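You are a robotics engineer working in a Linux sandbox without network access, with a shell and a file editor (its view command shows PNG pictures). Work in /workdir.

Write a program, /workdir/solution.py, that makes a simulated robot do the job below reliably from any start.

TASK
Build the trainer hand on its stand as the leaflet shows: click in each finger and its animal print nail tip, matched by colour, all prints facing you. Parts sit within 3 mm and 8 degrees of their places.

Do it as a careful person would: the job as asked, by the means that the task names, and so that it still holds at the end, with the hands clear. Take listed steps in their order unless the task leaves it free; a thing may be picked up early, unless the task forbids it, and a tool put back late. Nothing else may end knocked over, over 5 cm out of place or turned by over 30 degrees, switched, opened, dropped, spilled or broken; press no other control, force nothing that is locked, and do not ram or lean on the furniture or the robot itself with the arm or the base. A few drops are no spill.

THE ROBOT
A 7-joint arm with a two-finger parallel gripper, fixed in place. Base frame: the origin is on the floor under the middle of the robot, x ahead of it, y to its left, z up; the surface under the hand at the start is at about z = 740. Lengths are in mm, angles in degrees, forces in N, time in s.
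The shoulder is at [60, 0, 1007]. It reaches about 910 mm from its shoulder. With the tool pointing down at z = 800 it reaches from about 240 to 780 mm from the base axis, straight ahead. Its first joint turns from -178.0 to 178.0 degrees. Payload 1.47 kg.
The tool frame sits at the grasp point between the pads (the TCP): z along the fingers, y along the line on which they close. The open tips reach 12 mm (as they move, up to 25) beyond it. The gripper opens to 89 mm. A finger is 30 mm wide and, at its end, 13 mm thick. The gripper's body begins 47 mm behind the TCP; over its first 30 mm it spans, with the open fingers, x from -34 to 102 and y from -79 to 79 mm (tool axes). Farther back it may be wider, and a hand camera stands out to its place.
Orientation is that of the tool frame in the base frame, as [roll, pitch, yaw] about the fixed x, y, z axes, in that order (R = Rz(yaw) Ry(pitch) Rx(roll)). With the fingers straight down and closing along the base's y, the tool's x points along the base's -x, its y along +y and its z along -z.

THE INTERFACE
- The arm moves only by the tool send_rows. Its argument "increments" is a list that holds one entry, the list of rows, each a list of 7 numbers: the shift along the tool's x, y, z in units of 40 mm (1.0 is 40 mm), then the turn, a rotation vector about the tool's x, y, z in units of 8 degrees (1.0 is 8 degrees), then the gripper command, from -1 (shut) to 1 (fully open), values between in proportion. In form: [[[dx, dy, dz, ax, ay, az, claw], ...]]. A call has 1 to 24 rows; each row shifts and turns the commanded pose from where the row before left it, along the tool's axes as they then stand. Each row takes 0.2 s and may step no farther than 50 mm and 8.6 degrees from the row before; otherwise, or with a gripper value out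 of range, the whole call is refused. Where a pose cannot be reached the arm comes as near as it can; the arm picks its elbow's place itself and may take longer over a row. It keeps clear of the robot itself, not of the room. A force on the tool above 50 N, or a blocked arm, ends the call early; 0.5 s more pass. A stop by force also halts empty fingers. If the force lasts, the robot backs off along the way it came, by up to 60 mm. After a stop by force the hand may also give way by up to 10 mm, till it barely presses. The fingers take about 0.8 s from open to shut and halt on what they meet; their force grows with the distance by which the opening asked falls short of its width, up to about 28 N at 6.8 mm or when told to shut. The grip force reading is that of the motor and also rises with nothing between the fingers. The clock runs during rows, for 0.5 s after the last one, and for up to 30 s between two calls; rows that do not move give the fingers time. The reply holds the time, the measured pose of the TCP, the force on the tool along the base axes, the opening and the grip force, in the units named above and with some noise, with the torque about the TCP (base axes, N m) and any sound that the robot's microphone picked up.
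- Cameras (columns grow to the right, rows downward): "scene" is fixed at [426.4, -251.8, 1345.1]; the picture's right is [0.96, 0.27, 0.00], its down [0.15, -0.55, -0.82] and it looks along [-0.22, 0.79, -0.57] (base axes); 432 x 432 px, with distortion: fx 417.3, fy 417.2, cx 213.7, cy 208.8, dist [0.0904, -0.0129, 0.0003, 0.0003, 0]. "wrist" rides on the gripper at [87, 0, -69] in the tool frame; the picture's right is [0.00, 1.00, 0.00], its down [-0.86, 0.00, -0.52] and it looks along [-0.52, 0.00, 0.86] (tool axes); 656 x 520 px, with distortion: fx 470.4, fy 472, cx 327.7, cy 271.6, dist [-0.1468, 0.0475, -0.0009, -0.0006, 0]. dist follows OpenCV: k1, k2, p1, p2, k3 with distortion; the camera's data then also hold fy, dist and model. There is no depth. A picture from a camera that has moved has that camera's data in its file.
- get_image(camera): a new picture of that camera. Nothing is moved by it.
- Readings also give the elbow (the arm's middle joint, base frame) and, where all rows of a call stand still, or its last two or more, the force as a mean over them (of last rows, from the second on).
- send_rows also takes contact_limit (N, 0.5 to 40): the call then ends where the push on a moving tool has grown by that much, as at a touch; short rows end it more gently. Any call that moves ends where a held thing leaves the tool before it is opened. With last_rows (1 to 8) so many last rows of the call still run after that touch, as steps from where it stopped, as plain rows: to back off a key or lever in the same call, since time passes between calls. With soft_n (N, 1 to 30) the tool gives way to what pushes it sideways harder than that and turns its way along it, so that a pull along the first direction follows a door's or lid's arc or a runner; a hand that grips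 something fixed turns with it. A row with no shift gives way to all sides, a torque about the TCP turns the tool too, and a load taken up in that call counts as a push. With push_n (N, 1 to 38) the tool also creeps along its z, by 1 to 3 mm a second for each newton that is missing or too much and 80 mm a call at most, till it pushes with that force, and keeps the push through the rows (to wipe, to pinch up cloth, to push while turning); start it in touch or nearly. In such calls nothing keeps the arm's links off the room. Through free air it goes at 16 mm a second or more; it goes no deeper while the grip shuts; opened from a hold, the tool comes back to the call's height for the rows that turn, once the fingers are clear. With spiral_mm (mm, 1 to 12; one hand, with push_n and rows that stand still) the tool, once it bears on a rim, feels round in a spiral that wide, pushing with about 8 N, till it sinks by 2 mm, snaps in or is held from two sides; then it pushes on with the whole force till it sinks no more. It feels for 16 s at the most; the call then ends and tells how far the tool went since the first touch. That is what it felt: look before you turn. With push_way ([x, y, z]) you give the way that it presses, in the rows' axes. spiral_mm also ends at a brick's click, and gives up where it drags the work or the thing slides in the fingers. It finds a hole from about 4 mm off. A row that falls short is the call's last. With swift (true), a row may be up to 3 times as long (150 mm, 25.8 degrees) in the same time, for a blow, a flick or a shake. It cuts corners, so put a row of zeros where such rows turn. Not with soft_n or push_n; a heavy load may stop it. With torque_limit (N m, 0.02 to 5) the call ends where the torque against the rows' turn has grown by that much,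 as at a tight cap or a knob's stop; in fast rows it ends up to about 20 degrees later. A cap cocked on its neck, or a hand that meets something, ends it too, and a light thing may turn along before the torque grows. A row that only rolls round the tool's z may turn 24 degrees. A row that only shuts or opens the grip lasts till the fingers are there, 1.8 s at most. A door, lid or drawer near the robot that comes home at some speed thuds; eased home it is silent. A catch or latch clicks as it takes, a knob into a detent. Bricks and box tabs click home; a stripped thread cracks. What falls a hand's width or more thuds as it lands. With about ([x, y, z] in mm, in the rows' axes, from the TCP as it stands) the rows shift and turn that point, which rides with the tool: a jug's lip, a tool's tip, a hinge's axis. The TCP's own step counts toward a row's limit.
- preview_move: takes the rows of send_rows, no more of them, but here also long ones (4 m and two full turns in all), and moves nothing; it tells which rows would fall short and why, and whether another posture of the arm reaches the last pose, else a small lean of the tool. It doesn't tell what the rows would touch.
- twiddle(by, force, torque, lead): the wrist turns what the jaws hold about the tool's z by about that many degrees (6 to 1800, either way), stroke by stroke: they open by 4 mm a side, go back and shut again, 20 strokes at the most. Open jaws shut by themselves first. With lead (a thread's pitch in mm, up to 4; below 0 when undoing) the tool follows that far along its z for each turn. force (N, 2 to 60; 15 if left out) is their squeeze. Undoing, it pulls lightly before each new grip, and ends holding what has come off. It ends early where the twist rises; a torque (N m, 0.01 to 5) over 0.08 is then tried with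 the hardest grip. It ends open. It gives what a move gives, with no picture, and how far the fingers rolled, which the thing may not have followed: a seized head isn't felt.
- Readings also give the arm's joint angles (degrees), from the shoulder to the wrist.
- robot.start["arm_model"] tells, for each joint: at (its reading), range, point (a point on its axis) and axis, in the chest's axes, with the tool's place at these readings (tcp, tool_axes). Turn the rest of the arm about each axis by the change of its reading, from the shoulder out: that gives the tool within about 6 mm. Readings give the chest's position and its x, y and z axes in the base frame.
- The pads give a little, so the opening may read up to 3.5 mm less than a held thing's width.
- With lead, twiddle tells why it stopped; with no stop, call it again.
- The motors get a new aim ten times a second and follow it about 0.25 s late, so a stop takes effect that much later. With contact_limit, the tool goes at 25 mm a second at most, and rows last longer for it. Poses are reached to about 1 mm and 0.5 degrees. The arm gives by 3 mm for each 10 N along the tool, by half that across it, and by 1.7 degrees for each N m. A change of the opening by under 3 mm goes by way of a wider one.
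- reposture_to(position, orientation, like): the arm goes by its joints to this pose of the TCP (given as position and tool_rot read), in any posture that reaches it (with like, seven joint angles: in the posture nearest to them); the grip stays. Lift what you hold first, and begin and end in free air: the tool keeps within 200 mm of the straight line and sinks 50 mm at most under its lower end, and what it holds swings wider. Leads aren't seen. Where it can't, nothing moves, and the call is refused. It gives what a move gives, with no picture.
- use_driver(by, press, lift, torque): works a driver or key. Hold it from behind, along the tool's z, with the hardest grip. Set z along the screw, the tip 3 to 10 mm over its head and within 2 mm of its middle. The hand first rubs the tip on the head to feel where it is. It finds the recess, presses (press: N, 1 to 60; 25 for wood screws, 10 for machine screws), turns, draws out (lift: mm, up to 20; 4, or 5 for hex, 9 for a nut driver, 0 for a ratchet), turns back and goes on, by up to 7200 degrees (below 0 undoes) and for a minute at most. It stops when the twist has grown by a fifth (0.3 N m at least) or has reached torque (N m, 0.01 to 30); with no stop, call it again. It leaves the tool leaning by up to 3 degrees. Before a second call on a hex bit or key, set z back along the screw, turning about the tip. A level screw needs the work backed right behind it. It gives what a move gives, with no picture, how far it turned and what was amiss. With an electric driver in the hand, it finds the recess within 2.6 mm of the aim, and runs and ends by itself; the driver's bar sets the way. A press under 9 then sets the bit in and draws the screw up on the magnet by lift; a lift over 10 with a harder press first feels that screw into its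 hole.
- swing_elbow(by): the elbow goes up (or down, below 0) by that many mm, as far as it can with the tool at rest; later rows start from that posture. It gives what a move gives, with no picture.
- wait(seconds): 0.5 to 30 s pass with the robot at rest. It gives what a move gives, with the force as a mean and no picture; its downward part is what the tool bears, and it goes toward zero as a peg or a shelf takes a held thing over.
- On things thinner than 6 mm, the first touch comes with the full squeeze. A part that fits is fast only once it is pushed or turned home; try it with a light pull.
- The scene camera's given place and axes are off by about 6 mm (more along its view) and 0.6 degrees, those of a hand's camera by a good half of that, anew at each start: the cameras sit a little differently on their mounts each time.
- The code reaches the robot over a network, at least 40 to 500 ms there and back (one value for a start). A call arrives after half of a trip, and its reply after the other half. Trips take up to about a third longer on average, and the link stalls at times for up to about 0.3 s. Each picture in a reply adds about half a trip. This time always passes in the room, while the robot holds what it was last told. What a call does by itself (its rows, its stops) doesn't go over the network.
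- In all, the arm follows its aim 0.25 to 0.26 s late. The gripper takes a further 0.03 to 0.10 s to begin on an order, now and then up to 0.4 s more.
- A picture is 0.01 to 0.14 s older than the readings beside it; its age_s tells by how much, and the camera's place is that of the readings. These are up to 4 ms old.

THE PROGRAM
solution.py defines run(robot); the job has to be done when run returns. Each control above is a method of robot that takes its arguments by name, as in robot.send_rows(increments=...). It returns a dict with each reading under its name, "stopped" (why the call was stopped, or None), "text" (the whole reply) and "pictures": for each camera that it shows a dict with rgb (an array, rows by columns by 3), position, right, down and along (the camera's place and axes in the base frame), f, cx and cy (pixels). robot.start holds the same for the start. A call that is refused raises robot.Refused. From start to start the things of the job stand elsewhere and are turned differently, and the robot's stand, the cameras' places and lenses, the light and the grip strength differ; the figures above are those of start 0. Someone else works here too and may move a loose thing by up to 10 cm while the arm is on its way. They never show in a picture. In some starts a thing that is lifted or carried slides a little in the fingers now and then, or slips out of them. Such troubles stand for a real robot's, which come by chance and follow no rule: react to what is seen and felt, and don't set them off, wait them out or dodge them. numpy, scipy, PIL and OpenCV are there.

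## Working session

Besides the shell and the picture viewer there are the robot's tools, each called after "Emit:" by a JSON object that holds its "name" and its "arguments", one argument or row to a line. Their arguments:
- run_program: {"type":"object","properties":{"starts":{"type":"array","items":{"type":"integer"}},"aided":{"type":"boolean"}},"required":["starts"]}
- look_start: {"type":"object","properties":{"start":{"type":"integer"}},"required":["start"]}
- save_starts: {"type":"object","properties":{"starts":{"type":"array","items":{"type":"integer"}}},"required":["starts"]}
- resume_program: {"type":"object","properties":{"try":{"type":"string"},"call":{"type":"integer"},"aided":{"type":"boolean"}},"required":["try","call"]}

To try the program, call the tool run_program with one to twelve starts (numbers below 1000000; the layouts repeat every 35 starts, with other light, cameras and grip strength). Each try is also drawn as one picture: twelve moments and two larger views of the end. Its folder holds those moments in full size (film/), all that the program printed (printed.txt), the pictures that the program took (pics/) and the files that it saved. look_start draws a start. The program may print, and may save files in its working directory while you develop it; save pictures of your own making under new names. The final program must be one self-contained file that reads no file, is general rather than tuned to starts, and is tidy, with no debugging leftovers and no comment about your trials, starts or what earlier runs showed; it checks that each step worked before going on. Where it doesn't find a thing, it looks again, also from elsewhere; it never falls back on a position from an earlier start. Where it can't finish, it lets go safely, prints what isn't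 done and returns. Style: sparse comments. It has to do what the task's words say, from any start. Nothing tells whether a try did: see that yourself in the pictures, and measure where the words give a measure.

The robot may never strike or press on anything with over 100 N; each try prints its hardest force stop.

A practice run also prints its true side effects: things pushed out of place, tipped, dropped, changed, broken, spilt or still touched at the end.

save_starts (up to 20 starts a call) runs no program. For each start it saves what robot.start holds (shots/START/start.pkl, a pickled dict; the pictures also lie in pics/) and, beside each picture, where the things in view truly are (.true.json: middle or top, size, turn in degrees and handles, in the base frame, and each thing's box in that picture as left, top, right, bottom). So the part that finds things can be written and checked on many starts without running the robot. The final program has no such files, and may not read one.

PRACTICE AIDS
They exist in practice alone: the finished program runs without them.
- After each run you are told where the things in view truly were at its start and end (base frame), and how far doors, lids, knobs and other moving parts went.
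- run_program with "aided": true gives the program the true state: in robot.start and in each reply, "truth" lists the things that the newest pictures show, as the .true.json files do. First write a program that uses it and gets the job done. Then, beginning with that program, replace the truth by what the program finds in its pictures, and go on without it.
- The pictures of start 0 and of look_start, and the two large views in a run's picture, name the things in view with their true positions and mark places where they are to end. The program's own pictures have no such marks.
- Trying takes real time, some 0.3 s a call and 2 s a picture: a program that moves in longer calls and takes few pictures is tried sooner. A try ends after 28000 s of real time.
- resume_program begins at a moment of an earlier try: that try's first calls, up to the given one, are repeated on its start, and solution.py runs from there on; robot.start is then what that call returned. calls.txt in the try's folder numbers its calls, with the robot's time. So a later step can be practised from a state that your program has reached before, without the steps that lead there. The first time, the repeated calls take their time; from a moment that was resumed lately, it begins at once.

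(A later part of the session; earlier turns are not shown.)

View /tmp/m.jpg

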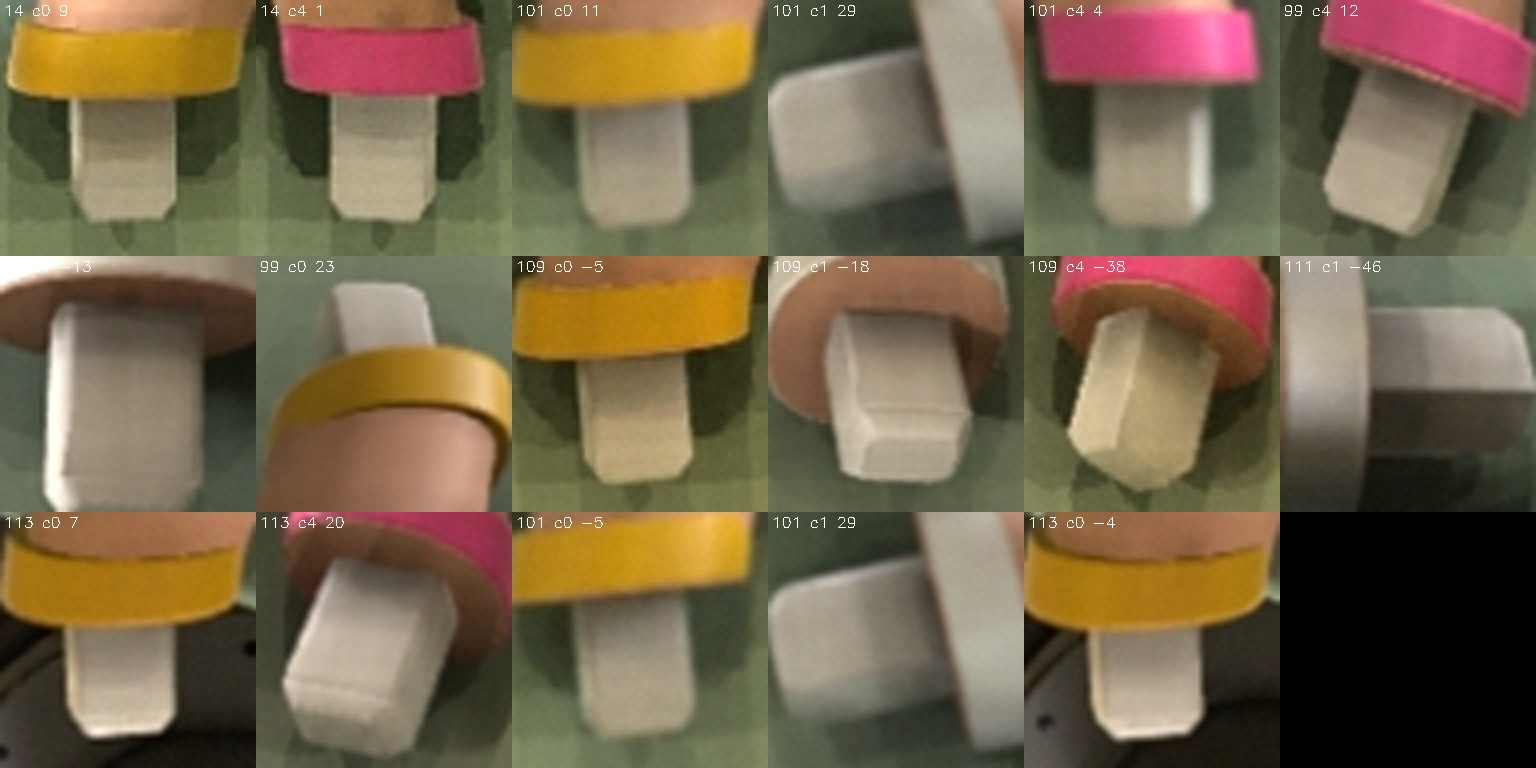

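```bash
cd /workdir/dev; ALL=1 W=200 /tmp/lg 022_start113 356 374 | cut -c1-200;  grep -n "zebra" ../runs/022_start113/out.txt | tail -4; /tmp/om 3 022_start113:$(grep -E "see#.* zebra" ../runs/022_start113/out.txt | sed -E 's/.*see#([0-9]+).*/\1/' | head -3 | paste -sd,)
```

```text
 plan zebraN [index t0 w3 c0.0] 0.5s
357:TAKE zebraN @1262s call 823
 see#79 zebraN 0.85 d[-2.5 -1.4 0.1] r[0.3 -0.2 0.6] 
 plan zebraN [index t0 w3 c0.0] 0.3s
 cl3 dz1.9 1279s p[467.5, 393.4, 807.4] o22.9 
  dz-0.6 1286s p[466.0, 393.7, 803.9] o2.7 
  dz0 1288s p[465.7, 392.0, 849.5] o0.1 stop5 the held thing l
363:SURVEY @1290s call 838
 see#79 holder 0.76 d[-0.7 -0.4 0.4] r[0 -0.1 0.5] 
 see#79 tip holder 0.70 d[-1.9 -0.6 0.1] r[0 0 0.2] 
 see#79 palm 0.69 d[0.4 -0.3 0.8] r[-0.1 0.2 0] 
367:CHECK_HAND @1306s call 850
 see#80 palm 0.79 d[0.9 0 -0.4] r[0 -0.2 0] 
 see#81 tip holder 0.97 d[-1.5 -0.7 -0.7] r[0.1 -0.1 0.1] 
 locate zebraN False
 locate zebraN [471 397 755], 166, [-0.02 0.55 -0.84], None
 plan zebraN [] 0.1s
 plan snakeN [ring t0 w3 c0.0] 0.5s
374:TAKE snakeN @1329s call 856
416: plan zebra nail tip [] 0.2s
421: plan zebra nail tip [] 0.2s
426: plan zebra nail tip [] 0.2s
431: plan zebra nail tip [] 0.1s
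```

```bash
cd /workdir/dev; wc -l src/*.py; cat src/a_geometry.py src/b_models.py
```

```text
   95 src/a_geometry.py
  250 src/b_models.py
  280 src/c_vision.py
  284 src/d_arm.py
  264 src/e_bench.py
  219 src/f_plan.py
  520 src/g_job.py
 1912 total
"""Builds the trainer hand: palm onto the stand, five fingers, five nail tips.

Part frames: x runs from the thumb to the little finger, the prints face -y, z is up.
"""
from collections import Counter
from contextlib import suppress
from functools import cached_property
from itertools import product

import cv2
import numpy as np
from numpy.linalg import inv, norm
from scipy.spatial import cKDTree
from scipy.spatial.transform import Rotation

TABLE = 740.0
X, Y, UP = np.eye(3)


class Trouble(Exception):
    """A step that could not be done."""


# ---------------------------------------------------------------- geometry

def unit(v):
    return v / (norm(v, axis=-1, keepdims=True) + 1e-12)


def pose(p=(0, 0, 0), R=np.eye(3)):
    T = np.eye(4)
    T[:3, :3], T[:3, 3] = R, p
    return T


def turn(axis, degrees):
    return cv2.Rodrigues(np.radians(degrees) * np.asarray(axis, float))[0]


def turn_of(R):
    return Rotation.from_matrix(R[:3, :3]).as_rotvec(degrees=True)


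def twist(x):
    return pose(x[:3], turn(x[3:], 1))


def untwist(T):
    return np.r_[T[:3, 3], turn_of(T)]


def apply(T, points):
    return np.asarray(points) @ T[:3, :3].T + T[:3, 3]


def shifted(T, by):
    return pose(T[:3, 3] + by, T[:3, :3])


def upright(p, yaw):
    return pose(p, turn(UP, yaw))


def heading(degrees):
    return turn(UP, degrees)[:, 0]


def bearing(v):
    return float(np.degrees(np.arctan2(v[1], v[0])))


def wrap(degrees):
    return (degrees + 180) % 360 - 180


def angle(A, B):
    return norm(turn_of(A[:3, :3].T @ B[:3, :3]))


def distance(A, B):
    return norm(A[:3, 3] - B[:3, 3])


def between(A, B, step=40, turn_step=8):
    shift, spin = B[:3, 3] - A[:3, 3], turn_of(A[:3, :3].T @ B[:3, :3])
    n = int(max(norm(shift) / step, norm(spin) / turn_step) - 1e-6) + 1
    return [pose(A[:3, 3] + shift * t, A[:3, :3] @ turn(spin, t)) for t in np.arange(1, n + 1) / n]


def box_cloud(low, high, step):
    axes = [np.linspace(a, b, int((b - a) / step) + 2) for a, b in zip(low, high)]
    grid = np.stack(np.meshgrid(*axes), -1).reshape(-1, 3)
    return grid[(np.isclose(grid, low) | np.isclose(grid, high)).any(1)]


# ---------------------------------------------------------------- the kit's shapes

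YELLOW, WHITE, ORANGE, GREEN, PINK, SKIN, GREY, DARK, HOLE, HAND, TOP, OTHER, UNKNOWN = range(13)
FINGER_NAMES = ["thumb", "index finger", "middle finger", "ring finger", "little finger"]
PRINT_NAMES = ["leopard", "zebra", "tiger", "snake", "cheetah"]

STAND_TOP, STAND_PEG = 18.0, 43.0
SOCKETS = np.array([[-62.4, 0, 83.7], [-33.2, 0, 121], [-11, 0, 124], [11.2, 0, 121], [33.4, 0, 118]])
SOCKET_RADII = [11.6, 10.6, 10.5, 10.3, 9.9]
# height, middle, half width and half thickness
PALM_BODY = [(0, 0, 29.5, 21.5), (10, -0.5, 27.8, 20.5), (20, -1.5, 29.1, 19.8), (30, -3, 30.9, 19.3),
             (40, -2.2, 35.2, 18.7), (55, -0.7, 40.3, 17.7), (70, 0, 43.4, 16), (85, 0, 44.9, 13.9),
             (104, 0, 44.6, 9.1)]

FINGER_PEG, BAND, DOME, LEDGE, NAIL_BED, SLOT_Y = 13.0, 6.1, 9.2, 17.6, -2.7, -4.2
FINGER_LENGTHS = [50.5, 65.6, 73.3, 67.2, 50.7]
BAND_RADII = [11.3, 10.1, 10.2, 10.0, 9.4]
# middle line and radius at equal steps from the band to the dome
FINGER_BENDS = [[-1.2, -3.4, -5.5, -7.7, -9.1, -9.4, -9.4, -9.4, -9.4],
                [-0.2, -1.5, -2.4, -3.6, -4.4, -4.7, -4.7, -4.7, -4.7],
                [0.0, -0.2, -0.5, -0.6, -0.8, -0.9, -0.9, -0.9, -0.9],
                [0.3, 0.6, 1.0, 1.4, 1.7, 1.9, 1.9, 1.9, 1.9],
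                [1.4, 2.8, 4.4, 6.2, 7.3, 7.5, 7.5, 7.5, 7.5]]
FINGER_RADII = [[11.1, 11.0, 11.3, 10.7, 9.6, 9.0, 8.9, 8.7, 8.5],
                [10.2, 9.7, 10.3, 9.9, 9.2, 8.9, 8.8, 8.6, 8.1],
                [10.2, 10.0, 10.3, 9.9, 9.2, 9.0, 8.8, 8.6, 8.1],
                [9.7, 9.6, 10.0, 9.5, 8.9, 8.9, 8.7, 8.6, 8.1],
                [9.2, 9.7, 9.8, 9.1, 9.1, 8.9, 8.8, 8.6, 8.3]]

NAIL_LENGTH, NAIL_TAB = 29.1, 7.0
NAIL_WIDTHS = [(0, 6.1), (2.9, 6.7), (7.3, 6.9), (13.1, 6.9), (18.1, 6.8), (22.2, 6.3), (25.4, 5.0),
               (27.7, 3.2), (28.8, 1.5), (NAIL_LENGTH, 0.5)]
HOLDER_TOP = 20.0
FINGER_HOLDER, TIP_HOLDER = (112, 24), (85.3, 20)
FINGER_PITCH, TIP_PITCH = 44.5, 35.5


class Mesh:
    """Triangles with a material each; 'plain' ones hide things but give no edges to match."""

    def __init__(self):
        self.V, self.F = np.zeros((0, 3)), np.zeros((0, 3), int)
        self.material, self.plain = np.zeros(0, int), np.zeros(0, bool)

    def loft(self, rings, material, plain=False):
        k, n = np.shape(rings)[:2]
        row = len(self.V) + np.arange(k - 1)[:, None] * n
        a, b = row + np.arange(n), row + (np.arange(n) + 1) % n
        faces = np.stack([np.stack([a, b, b + n], -1), np.stack([a, b + n, a + n], -1)], 2)
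        self.V = np.vstack([self.V, np.reshape(rings, (-1, 3))])
        self.F = np.vstack([self.F, faces.reshape(-1, 3)])
        self.material = np.r_[self.material, np.repeat(np.broadcast_to(material, k - 1), 2 * n)]
        self.plain = np.r_[self.plain, np.repeat(np.broadcast_to(plain, k - 1), 2 * n)]
        return self

    def block(self, x, y, a, b, low, high, material, plain=False):
        sizes = [(low, 0), (low, 1), (high, 1), (high, 0)]
        return self.loft([oblong(x, y, z, a * s, b * s, 4) for z, s in sizes], material, plain)

    def done(self, crease=40):
        _, first, index = np.unique(np.round(self.V, 4) + 0.0, axis=0, return_index=True, return_inverse=True)
        F = first[index.ravel()][self.F]
        N = np.cross(self.V[F[:, 1]] - self.V[F[:, 0]], self.V[F[:, 2]] - self.V[F[:, 0]])
        real = norm(N, axis=1) > 1e-7
        self.F, self.material, self.plain = F[real], self.material[real], self.plain[real]
        self.N, self.area = unit(N[real]), norm(N[real], axis=1) / 2
        edges = np.sort(np.stack([self.F, np.roll(self.F, -1, 1)], -1).reshape(-1, 2), 1)
        order = np.lexsort(edges.T)
        edges, face = edges[order], order // 3
        pair = np.flatnonzero((edges[1:] == edges[:-1]).all(1))
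        pair = pair[~self.plain[face[pair]] & ~self.plain[face[pair + 1]]]
        self.edges, self.sides = edges[pair], np.stack([face[pair], face[pair + 1]], 1)
        a, b = self.sides.T
        bent = (self.N[a] * self.N[b]).sum(1) < np.cos(np.radians(crease))
        self.sharp = bent | (self.material[a] != self.material[b])
        self.middle = (self.V.min(0) + self.V.max(0)) / 2
        self.radius = norm(self.V - self.middle, axis=1).max()
        return self

    def samples(self, n):
        """Points spread over the surface, and their faces."""
        total = np.cumsum(self.area)
        face = np.searchsorted(total, (np.arange(n) + 0.5) / n * total[-1])
        weights = np.random.default_rng(0).dirichlet(np.ones(3), n)
        return (self.V[self.F[face]] * weights[..., None]).sum(1), face

    def facing(self, eye):
        return ((eye - self.V[self.F[:, 0]]) * self.N).sum(1) > 0

    def cast(self, to_camera, rays):
        """The first face that each ray (x/z, y/z) meets, and its depth."""
        face, depth = np.full(len(rays), -1), np.full(len(rays), np.inf)
        V = apply(to_camera, self.V)
        f = np.flatnonzero(self.facing(inv(to_camera)[:3, 3]) & (V[self.F, 2].min(1) > 5))
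        if not len(f):
            return face, depth
        z = V[self.F[f], 2]
        corners = V[self.F[f], :2] / z[..., None]
        low, high = corners.min(1), corners.max(1)
        near = np.flatnonzero(((rays >= low.min(0)) & (rays <= high.max(0))).all(1))
        x, y = rays[near, :1], rays[near, 1:]
        i, j = np.nonzero((x >= low[:, 0]) & (x <= high[:, 0]) & (y >= low[:, 1]) & (y <= high[:, 1]))
        i = near[i]
        d = corners[j] - rays[i, None]
        a, b = np.roll(d, -1, 1), np.roll(d, -2, 1)
        w = a[..., 0] * b[..., 1] - a[..., 1] * b[..., 0]
        w = w / (w.sum(1, keepdims=True) + 1e-30)
        inside = (w >= -1e-9).all(1) & (w.sum(1) > 0.5)
        i, j = i[inside], j[inside]
        hit = 1 / (w[inside] / z[j]).sum(1)
        order = np.argsort(-hit)
        face[i[order]], depth[i[order]] = f[j[order]], hit[order]
        return face, depth


def oval(x, y, z, a, b, n=32, power=1.0):
    t = (np.arange(n) + 0.5) * 2 * np.pi / n
    c, s = np.cos(t), np.sin(t)
    return np.stack([x + a * np.sign(c) * abs(c) ** power, y + b * np.sign(s) * abs(s) ** power, np.full(n, z)], 1)


def circle(x, z, r, n=32):
    return oval(x, 0, z, r, r, n)


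def oblong(x, y, z, a, b, n=32):
    return oval(x, y, z, a, b, n, 0)


def stand_mesh():
    disc = [circle(0, z, r, 64) for z, r in ((0, 60), (STAND_TOP - 2, 60), (STAND_TOP, 58), (STAND_TOP, 0))]
    peg = [(STAND_TOP, 9.15, 5.4), (STAND_PEG - 2, 9.15, 5.4), (STAND_PEG, 6.85, 3.1), (STAND_PEG, 0, 0)]
    return Mesh().loft(disc, DARK).loft([oblong(0, 0, *ring, 4) for ring in peg], GREY).done(47)


def palm_mesh():
    body = [(0, 0, 0, 0)] + PALM_BODY + [(PALM_BODY[-1][0], 0, 0, 0)]
    mesh = Mesh().loft([oval(x, 0, z, a, b, power=0.77) for z, x, a, b in body], SKIN)
    slant = turn(Y, -52.7)
    mesh.loft([circle(0, 0, r) @ slant.T + [x, 0, z] for x, z, r in ((-28, 41.2, 16.5), (-62, 67.1, 12))], SKIN, True)
    for colour, ((x, _, z), r) in enumerate(zip(SOCKETS, SOCKET_RADII)):
        low = z - 21 if colour == YELLOW else 92
        rings = [circle(x, low, 0), circle(x, low, r), circle(x, z - 6.2, r), circle(x, z, r),
                 oblong(x, 0, z, 6.05, 4.75), oblong(x, 0, z - 1, 5.1, 3.8), oblong(x, 0, z - 2, 5.1, 3.8),
                 oblong(x, 0, z - 13, 5.1, 3.8), oblong(x, 0, z - 13, 0, 0)]
        mesh.loft(rings, [SKIN, SKIN, colour, SKIN, SKIN, HOLE, HOLE, HOLE], [False] * 6 + [True] * 2)
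    return mesh.done()


def slot_of(colour):
    return np.array([FINGER_BENDS[colour][-1], SLOT_Y, FINGER_LENGTHS[colour] - LEDGE])


def finger_mesh(colour):
    slot, top = slot_of(colour), FINGER_LENGTHS[colour] - DOME
    knots = np.linspace(BAND, top, 9)
    rings = [oblong(0, 0, z, a, b) for z, a, b in
             ((-FINGER_PEG, 0, 0), (-FINGER_PEG, 3.5, 2.4), (1 - FINGER_PEG, 4.5, 3.4), (0, 4.5, 3.4))]
    rings += [circle(0, z, BAND_RADII[colour]) for z in (0, BAND)]
    below = [(z, 1) for z in np.r_[knots[knots < slot[2] - 1], slot[2]]]
    above = [(z, 1) for z in (slot[2], (slot[2] + top) / 2)]
    above += [(top + DOME * np.sin(a), np.cos(a)) for a in np.linspace(0, np.pi / 2, 7)]
    for k, (z, scale) in enumerate(below + above):
        r = scale * np.interp(z, knots, FINGER_RADII[colour])
        rings.append(oval(np.interp(z, knots, FINGER_BENDS[colour]), 0, z, r, 0.98 * r))
        if k >= len(below):
            rings[-1][:, 1] = np.maximum(rings[-1][:, 1], NAIL_BED)
    materials = [GREY, GREY, GREY, SKIN, colour, colour] + [SKIN] * (len(rings) - 7)
    mouth = [oblong(slot[0], slot[1], slot[2] + 0.02, a, b, 4) for a, b in ((3.7, 1.25), (0, 0))]
    under = oblong(slot[0], slot[1], slot[2], 3.7, 1.25, 4)
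    return Mesh().loft(rings, materials).loft([under] + mouth, HOLE).done()


def nail_mesh(colour):
    rings = []
    for z, half in NAIL_WIDTHS:
        x = np.linspace(-half, half, 9)
        y = -1.94 + 3.07 * (x / 7) ** 2 + 0.2 * (z / NAIL_LENGTH) ** 2
        rings.append(np.c_[np.r_[x, x[::-1]], np.r_[y, y[::-1] + 0.9], np.full(18, z)])
    rings = [(rings[0] + rings[0][::-1]) / 2] + rings + [(rings[-1] + rings[-1][::-1]) / 2]
    return Mesh().loft(rings, colour).block(0, 0, 3.25, 1.0, -NAIL_TAB, 4, GREY).done(170)


def holder_mesh(size):
    return Mesh().block(0, 0, *size, 0, HOLDER_TOP, DARK).done()


class Thing:
    """A part with its pose T, in the base frame or, while it is held, in the tool frame; it rides on its base."""

    def __init__(self, name, mesh, colour=None, rolls=(), stands=True):
        self.name, self.mesh, self.colour = name, mesh, colour
        self.put(None)
        self.points = mesh.samples(int(np.clip(mesh.area.sum() / 10, 200, 2500)))[0]
        self.skin = np.vstack([mesh.V, mesh.samples(5000)[0]])
        self.main = np.bincount(mesh.material, mesh.area).argmax()
        self.rests = [np.eye(4)] * stands + [self.lying(roll) for roll in rolls]
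        self.probes = self.make_probes()

    def put(self, T, base=None, held=None):
        self.base, self.held, self.fast, self.views = base, held, False, []
        self.T = T

    @property
    def T(self):
        frame = self.base.T if self.base else np.eye(4)
        return None if frame is None or self.local is None else frame @ self.local

    @T.setter
    def T(self, T):
        self.local = inv(self.base.T) @ T if self.base else T

    @property
    def root(self):
        """The thing that this one is fast to, directly or through others, or else itself."""
        return self.base.root if self.fast else self

    def lying(self, roll):
        centre = self.points.mean(0)
        turns = [turn(X, pitch) @ turn(UP, roll) for pitch in range(70, 111)]
        R = min(turns, key=lambda R: ((centre - self.mesh.V) @ R[2]).max())
        return pose([0, 0, -(self.mesh.V @ R[2]).min()], R)

    def make_probes(self, n=150):
        """Points, normals and materials: of the body, of its coloured marks, and of a halo round it."""
        rng = np.random.default_rng(1)
        P, face = self.mesh.samples(8000)
        N, material, tree = self.mesh.N[face], self.mesh.material[face], cKDTree(P)
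        bare = tree.query(P + 8 * N)[0] > 6.5
        groups = [bare & (material == self.main), bare & (material < SKIN) & (material != self.main)]
        groups = [rng.permutation(np.flatnonzero(g))[:n] for g in groups if g.any()]
        out = unit(rng.normal(size=(5 * n, 3)))
        around = self.mesh.middle + 1.5 * (rng.permutation(P)[:5 * n] - self.mesh.middle) + self.mesh.radius * out
        away, nearest = tree.query(around)
        halo = np.flatnonzero(away > 0.3 * self.mesh.radius)
        out = unit(around - P[nearest])[halo]
        return [(P[g], N[g], material[g]) for g in groups] + [(P[nearest[halo]] + 3.5 * out, out, None)]

    @property
    def middle(self):
        return apply(self.T, self.mesh.middle)

    @property
    def cloud(self):
        return apply(self.T, self.points)

    @property
    def standing(self):
        return self.T[2, 2] > 0.9
```

```bash
cd /workdir/dev; cat src/c_vision.py
```

```text
# ---------------------------------------------------------------- pictures

CAMERA = pose([86.8, 0, -69.5], turn(Y, -31.16) @ turn(UP, 90))


def looking(target, azimuth, elevation, away):
    """The tool pose from which the wrist camera looks at the target."""
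    along = heading(azimuth) * np.cos(np.radians(elevation)) - UP * np.sin(np.radians(elevation))
    right = heading(azimuth + 90)
    return pose(target - along * away, np.stack([right, np.cross(along, right), along], 1)) @ inv(CAMERA)


def log_colours(rgb):
    """Log R/G, log B/G and log G."""
    log = np.log(cv2.GaussianBlur(rgb.astype(np.float32), (0, 0), 0.8) + 3)
    return np.dstack([log[..., 0] - log[..., 1], log[..., 2] - log[..., 1], log[..., 1]])


def table_tint(views):
    """The log colour of the table, which is the greenest large thing in the views."""
    some = np.vstack([log_colours(view.rgb)[::4, ::4].reshape(-1, 3) for view in views])
    red = some @ [1, 0.2, 0]
    tint = np.median(some[red < np.percentile(red, 35)], 0)
    for _ in range(3):
        tint = np.median(some[(abs(red - tint @ [1, 0.2, 0]) < 0.04) & (abs(some[:, 1] - tint[1]) < 0.25)], 0)
    return tint


def label_pixels(rgb, tint):
    """Each pixel's material, judged against the table's colour."""
    a, blue, light = np.moveaxis(log_colours(rgb) - tint, -1, 0)
    red = a + 0.2 * blue
    neutral = (red > 0) & (red < 0.27) & (blue > -0.06)
    raw = np.log(cv2.GaussianBlur(rgb.mean(2, dtype=np.float32), (0, 0), 0.5) + 10)
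    closed, opened = (cv2.morphologyEx(raw, way, np.ones((5, 5))) for way in (cv2.MORPH_CLOSE, cv2.MORPH_OPEN))
    striped = cv2.medianBlur(closed - opened, 3) > 0.25
    rules = [(TOP, (abs(red) < 0.06) & (abs(blue) < 0.22)), (GREEN, (red < -0.1) & (blue < -0.08)),
             (WHITE, neutral & ((light > -0.5) | striped)), (DARK, neutral), (PINK, (red > 0.45) & (blue > 0.17)),
             (ORANGE, a > 0.54), (YELLOW, (a > 0.2) & (blue < -0.28)), (SKIN, (red > 0.27) & (blue < 0.2))]
    return np.select([hit for _, hit in rules], [label for label, _ in rules], OTHER).astype(np.uint8)


class View:
    """A picture of the wrist camera; mount is the error of that camera's given place."""

    def __init__(self, picture, opening, mount, tint):
        axes = np.stack([picture["right"], picture["down"], picture["along"]], 1)
        self.given = pose(picture["position"], Rotation.from_matrix(axes).as_matrix())
        self.tool, self.opening, self.mount, self.tint = self.given @ inv(CAMERA), opening, mount, tint
        self.f = np.array([picture["f"], picture.get("fy", picture["f"])])
        self.centre = np.array([picture["cx"], picture["cy"]])
        self.dist = np.array(picture.get("dist", np.zeros(5)), float)
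        self.rgb = picture["rgb"]
        self.size = np.array(self.rgb.shape[1::-1])
        self.hand = jaws_mesh(opening)

    @cached_property
    def labels(self):
        return label_pixels(self.rgb, self.tint)

    @cached_property
    def image(self):
        """The picture with the table's brightness at 100 and the shadows opened up."""
        return 200 * np.sqrt(cv2.GaussianBlur(self.rgb.astype(np.float32), (0, 0), 0.6) / np.exp(self.tint[2]))

    @property
    def T(self):
        return self.given @ self.mount

    def pixels(self, points):
        """Pixels of points given in the camera's frame."""
        x, y = np.moveaxis(points[..., :2] / np.maximum(points[..., 2:], 1), -1, 0)
        r = np.minimum(x * x + y * y, 1.5)
        k1, k2, p1, p2, k3 = self.dist.tolist()
        gain = 1 + r * (k1 + r * (k2 + r * k3))
        u = x * gain + 2 * p1 * x * y + p2 * (r + 2 * x * x)
        v = y * gain + p1 * (r + 2 * y * y) + 2 * p2 * x * y
        return np.stack([u, v], -1) * self.f + self.centre

    def project(self, points):
        return self.pixels(apply(inv(self.T), points))

    def inside(self, uv, margin=4):
        return ((uv > margin) & (uv < self.size - 1 - margin)).all(-1)

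    def parent(self, thing):
        """The frame that the thing's pose is given in, seen from the camera."""
        return inv(self.T) @ self.tool if thing.held else inv(self.T)

    def silhouette(self, points, margin):
        mask = np.zeros(self.labels.shape, np.uint8)
        if points[:, 2].max() > 20:
            hull = cv2.convexHull(np.clip(self.pixels(points), -3000, 3000).astype(np.int32))
            cv2.fillConvexPoly(mask, hull, 1)
            cv2.polylines(mask, [hull], True, 1, 2 * margin)
        return mask > 0

    def unexplained(self, things):
        """The labels, but for those of the jaws and of the given things."""
        labels = self.labels.copy()
        for box in self.hand.V.reshape(-1, 16, 3):
            labels[self.silhouette(apply(inv(self.T) @ self.tool, box), 5)] = UNKNOWN
        for thing in things:
            own = np.isin(self.labels, (DARK, WHITE)) if thing.main == DARK else self.labels != TOP
            labels[own & self.silhouette(apply(self.parent(thing) @ thing.T, thing.mesh.V), 2)] = UNKNOWN
        return labels

    def read(self, labels, points):
        """The labels at points given in the camera's frame."""
        uv = self.pixels(points)
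        seen = self.inside(uv, 0) & (points[..., 2] > 20)
        uv = (uv * seen[..., None] + 0.5).astype(int)
        return np.where(seen, labels[uv[..., 1], uv[..., 0]], UNKNOWN)

    def cast(self, things, rays):
        """Depth, material and normal of what each ray meets first; material -1 is the background."""
        depth, material, normal = np.full(len(rays), np.inf), np.full(len(rays), -1), np.zeros((len(rays), 3))
        bodies = [(t.mesh, self.parent(t) @ t.T) for t in things] + [(self.hand, inv(self.T) @ self.tool)]
        directions = unit(np.c_[rays, np.ones(len(rays))])
        for mesh, T in bodies:
            middle = apply(T, mesh.middle)
            if norm(np.cross(directions, middle), axis=1).min(initial=np.inf) > mesh.radius:
                continue
            face, z = mesh.cast(T, rays)
            first = z < depth
            depth[first], material[first] = z[first], mesh.material[face[first]]
            normal[first] = mesh.N[face[first]] @ T[:3, :3].T
        return depth, material, normal


def outline(view, thing, others, step):
    """Points on the thing's visible edges: in the camera's frame, as pixels, their normals, the materials beside them."""
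    mesh, T = thing.mesh, view.parent(thing) @ thing.T
    front = mesh.facing(inv(T)[:3, 3])[mesh.sides]
    edges = mesh.edges[(front[:, 0] != front[:, 1]) | (mesh.sharp & front[:, 0])]
    A, B = apply(T, mesh.V[edges[:, 0]]), apply(T, mesh.V[edges[:, 1]])
    length = np.minimum(norm(view.pixels(A) - view.pixels(B), axis=1), 1000) + 1e-9
    total = np.cumsum(length)
    at = np.arange(step / 2, total[-1], step)
    k = np.searchsorted(total, at)
    P = B[k] + ((total[k] - at) / length[k])[:, None] * (A - B)[k]
    uv = view.pixels(P)
    normal = unit(view.pixels(P + 0.01 * (B - A)[k]) - uv)[:, ::-1] * [1, -1]
    ok = view.inside(uv) & (P[:, 2] > 20)
    P, uv, normal = P[ok], uv[ok], normal[ok]
    rays = P[:, :2] / P[:, 2:] + np.array([-0.3, 0.3, -2, 2])[:, None, None] * normal / view.f
    depth, material, N = view.cast([thing] + [t for t in others if t is not thing], rays.reshape(-1, 2))
    depth, material, N = depth.reshape(4, -1), material.reshape(4, -1), N.reshape(4, -1, 3)
    ok = (depth[:2].max(0) > P[:, 2] - 0.6) & (depth[:2].min(0) > P[:, 2] - 3) & (material[:2] == material[2:]).all(0)
    ok &= (material[0] != material[1]) | ((N[2] * N[3]).sum(1) < 0.8) | (abs(np.diff(np.minimum(depth[:2], 1e4), axis=0))[0] > 15)
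    ok &= apply(view.T, P)[:, 2] > TABLE - 1.5
    return P[ok], uv[ok], normal[ok], material[:2, ok]


def find_edges(view, uv, normal, materials, reach):
    """Rows of how far along its normal each point finds a fitting edge, how clear it is, and the same at each half pixel."""
    s = np.arange(-reach - 3, reach + 3.01, 0.5)
    line = (uv[:, None] + s[:, None] * normal[:, None]).astype(np.float32)
    along = (normal[:, ::-1] * [1, -1])[:, None].astype(np.float32)
    profile = np.mean([cv2.remap(view.image, line + k * along, None, cv2.INTER_CUBIC, borderMode=cv2.BORDER_REPLICATE)
                       for k in (-1, 0, 1)], 0)
    slope = norm(profile[:, 7:-5] - profile[:, 5:-7], axis=2)
    labels = cv2.remap(view.labels, line, None, cv2.INTER_NEAREST, borderMode=cv2.BORDER_REPLICATE)
    sides = []
    for own, other, starts in ((0, 1, (0, 2)), (1, 0, (10, 12))):
        own, other = materials[own, :, None], materials[other, :, None]
        fits = np.where(own < 0, (labels != other) & ((labels != DARK) | (other != HAND)), (labels == own) | (own > DARK))
        fits |= (own == GREY) & ((labels == WHITE) | (labels == DARK)) | (own == DARK) & (labels == WHITE)
        sides.append(np.any([fits[:, k:k + slope.shape[1]] for k in starts], 0))
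    s, gate = s[6:-6], 0.2 + 0.8 * (sides[0] & sides[1])
    peak = np.zeros(slope.shape, bool)
    peak[:, 1:-1] = (slope[:, 1:-1] >= slope[:, 2:]) & (slope[:, 1:-1] > slope[:, :-2])
    score = np.sqrt(slope) * peak * gate * np.exp(-0.7 * (s / reach) ** 2)
    i, k = np.arange(len(uv)), np.clip(score.argmax(1), 1, len(s) - 2)
    a, b, c = slope[i, k - 1], slope[i, k], slope[i, k + 1]
    offset = s[k] + np.clip(0.25 * (a - c) / np.minimum(a - 2 * b + c, -1e-6), -0.5, 0.5)
    clear = np.clip((slope - 2.5) / 8, 0, 1) * gate * peak
    return np.c_[offset, clear[i, k], clear]


def vote(J, clear, spread):
    """The step, of many that are tried, which brings the most points onto edges."""
    steps = np.random.default_rng(0).normal(size=(4000, len(spread)))
    clear = cv2.GaussianBlur(cv2.dilate(np.pad(clear, 1), np.ones((1, 7))), (9, 1), 0)[1:-1]
    at = np.clip(2 * (J * spread) @ steps.T + clear.shape[1] / 2, 0, clear.shape[1] - 1).astype(int)
    return steps[np.take_along_axis(clear, at, 1).sum(0).argmax()] * spread


def refine(targets, others, reaches=(8, 5, 3, 2, 2), mount_doubt=None):
    """Fits (thing, views, doubt) targets, with what is fast to them, to edges; returns the shares of edges found.

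    Doubt is the spread of a thing's present pose: three shifts and three turns about its middle.
    A reach of over 12 pixels is searched by voting. With mount_doubt, the camera's mount is fitted too.
    """
    mount, calibrate = targets[0][1][0].mount, mount_doubt is not None
    spread = np.concatenate([doubt for _, _, doubt in targets] + [mount_doubt if calibrate else np.full(6, 1e-6)])
    moved = np.r_[np.zeros(6 * len(targets)), untwist(mount) if calibrate else np.zeros(6)]
    for reach in reaches:
        rows = [np.zeros((0, len(moved) + 4 * reach + 6))]
        for n, (thing, views, _) in enumerate(targets):
            for view, member in product(views, [thing] + [t for t in others if t.fast and t.base is thing]):
                P, uv, normal, materials = outline(view, member, others, 3 if reach < 4 else 5)
                if not len(P):
                    continue
                zoom = np.maximum(130 / P[:, 2:], 1)
                g = np.stack([((view.pixels(P + 0.01 * e) - uv) * normal).sum(1) * 100 for e in np.eye(3)], 1) / zoom
                parent, J = view.parent(thing), np.zeros((len(P), len(moved)))
                J[:, 6 * n:6 * n + 3] = g @ parent[:3, :3]
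                J[:, 6 * n + 3:6 * n + 6] = np.radians(np.cross(P - apply(parent, thing.middle), g) @ parent[:3, :3])
                J[:, -6:] = -np.c_[g, np.radians(np.cross(P, g))]
                rows.append(np.c_[J, np.full(len(P), n), find_edges(view, uv, normal * zoom, materials, reach + 0.5)])
        J, found, clear = np.split(np.vstack(rows), [len(moved), len(moved) + 3], 1)
        (owner, offset, weight), step = found.T, vote(J, clear, spread) if reach > 12 else np.zeros(len(moved))
        for _ in range(6 * (reach <= 12)):
            w = 0.3 * weight / (1 + ((offset - J @ step) / max(reach / 3, 0.7)) ** 2) ** 2
            step = np.linalg.solve(J.T @ (J * w[:, None]) + np.diag(spread ** -2.0), J.T @ (w * offset) - moved / spread ** 2)
        moved += step
        poses = [pose(t.middle) @ twist(x) @ pose(-t.middle) @ t.T for (t, _, _), x in zip(targets, step.reshape(-1, 6))]
        for (thing, _, _), T in zip(targets, poses):
            thing.T = T
        mount[:] = mount @ twist(step[-6:])
    found = (weight > 0.3) & (abs(offset - J @ step) < 1.2)
    return [found[owner == n].sum() / max((owner == n).sum(), 30) for n in range(len(targets))]


def likeness(thing, poses, sights, n=None):
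    """How well the colours in (view, labels) sights bear out each pose, from 0 to 1; n limits the points."""
    score = np.ones(len(poses))
    for k, (P, N, material) in enumerate(thing.probes):
        halo, rise = material is None, N @ poses[0, 2, :3]
        use = np.flatnonzero((abs(rise) < 0.4 if halo else rise > -0.2) | (n is None))[:n and n * (1 + halo)]
        P, N, hits, total = P[use].astype(np.float32), N[use].astype(np.float32), 0, 0
        for view, labels in sights:
            T = (view.parent(thing) @ poses).astype(np.float32)
            turned = T[:, :3, :3].transpose(0, 2, 1)
            points = P @ turned + T[:, None, :3, 3]
            facing = -np.einsum("ijk,ijk->ij", N @ turned, points) / np.sqrt(np.einsum("ijk,ijk->ij", points, points))
            found = view.read(labels, points)
            seen = (found != UNKNOWN) & (abs(facing) < 0.16 if halo else facing > 0.25)
            hits += (seen & (found != thing.main if halo else found == material[use])).sum(1)
            total += seen.sum(1)
        share = (hits + 0.3 * bool(n)) / (total + 0.03 * len(P) + 0.5)
        score *= share ** 2 if k == 0 or halo else 0.1 + 0.9 * np.minimum(1.5 * share, 1)
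    return score


def uprights(x):
    """Poses on the table for rows of x, y and yaw."""
    T = np.tile(np.eye(4), (len(x), 1, 1))
    T[:, :3, :3] = Rotation.from_euler("z", x[:, 2:], degrees=True).as_matrix()
    T[:, :2, 3], T[:, 2, 3] = x[:, :2], TABLE
    return T


def search(thing, rest, spots, sights):
    """The best few poses of the thing in that resting pose, with its middle over one of the spots."""
    core = apply(rest, thing.points.mean(0))
    rest = shifted(rest, core * [-1, -1, 0])
    points = np.c_[spots, np.full(len(spots), TABLE + core[2])]
    found = np.array([view.read(labels, apply(inv(view.T), points)) for view, labels in sights])
    likely = spots[(found == thing.main).sum(0) > 0.4 * (found != UNKNOWN).sum(0)]
    if not len(likely):
        return []
    spots = spots[cKDTree(likely).query(spots, distance_upper_bound=15)[0] < 15] if thing.mesh.radius > 60 else likely
    yaws = np.arange(0, 360, 7.5 if thing.mesh.radius > 60 else 15.0)
    x = np.c_[np.repeat(spots, len(yaws), 0), np.tile(yaws, len(spots))]
    for n, keep in ((10, max(1500, len(x) // 8)), (40, 60), (None, 60)):
        parts = np.array_split(x, len(x) // 5000 + 1)
        score = np.concatenate([likeness(thing, uprights(part) @ rest, sights, n) for part in parts])
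        x = x[np.argsort(-score)[:keep]]
    best = []
    while len(x) and len(best) < 2:
        top, x = x[0], x[(norm(x[:, :2] - x[0, :2], axis=1) > 15) | (abs(wrap(x[:, 2] - x[0, 2])) > 40)]
        for step in (3, 2, 1.5, 1):
            near = top + (np.mgrid[-1:2, -1:2, -1:2].reshape(3, -1).T * [step, step, 2.5 * step])
            top = near[likeness(thing, uprights(near) @ rest, sights).argmax()]
        best.append(uprights(top[None])[0] @ rest)
    return best
```

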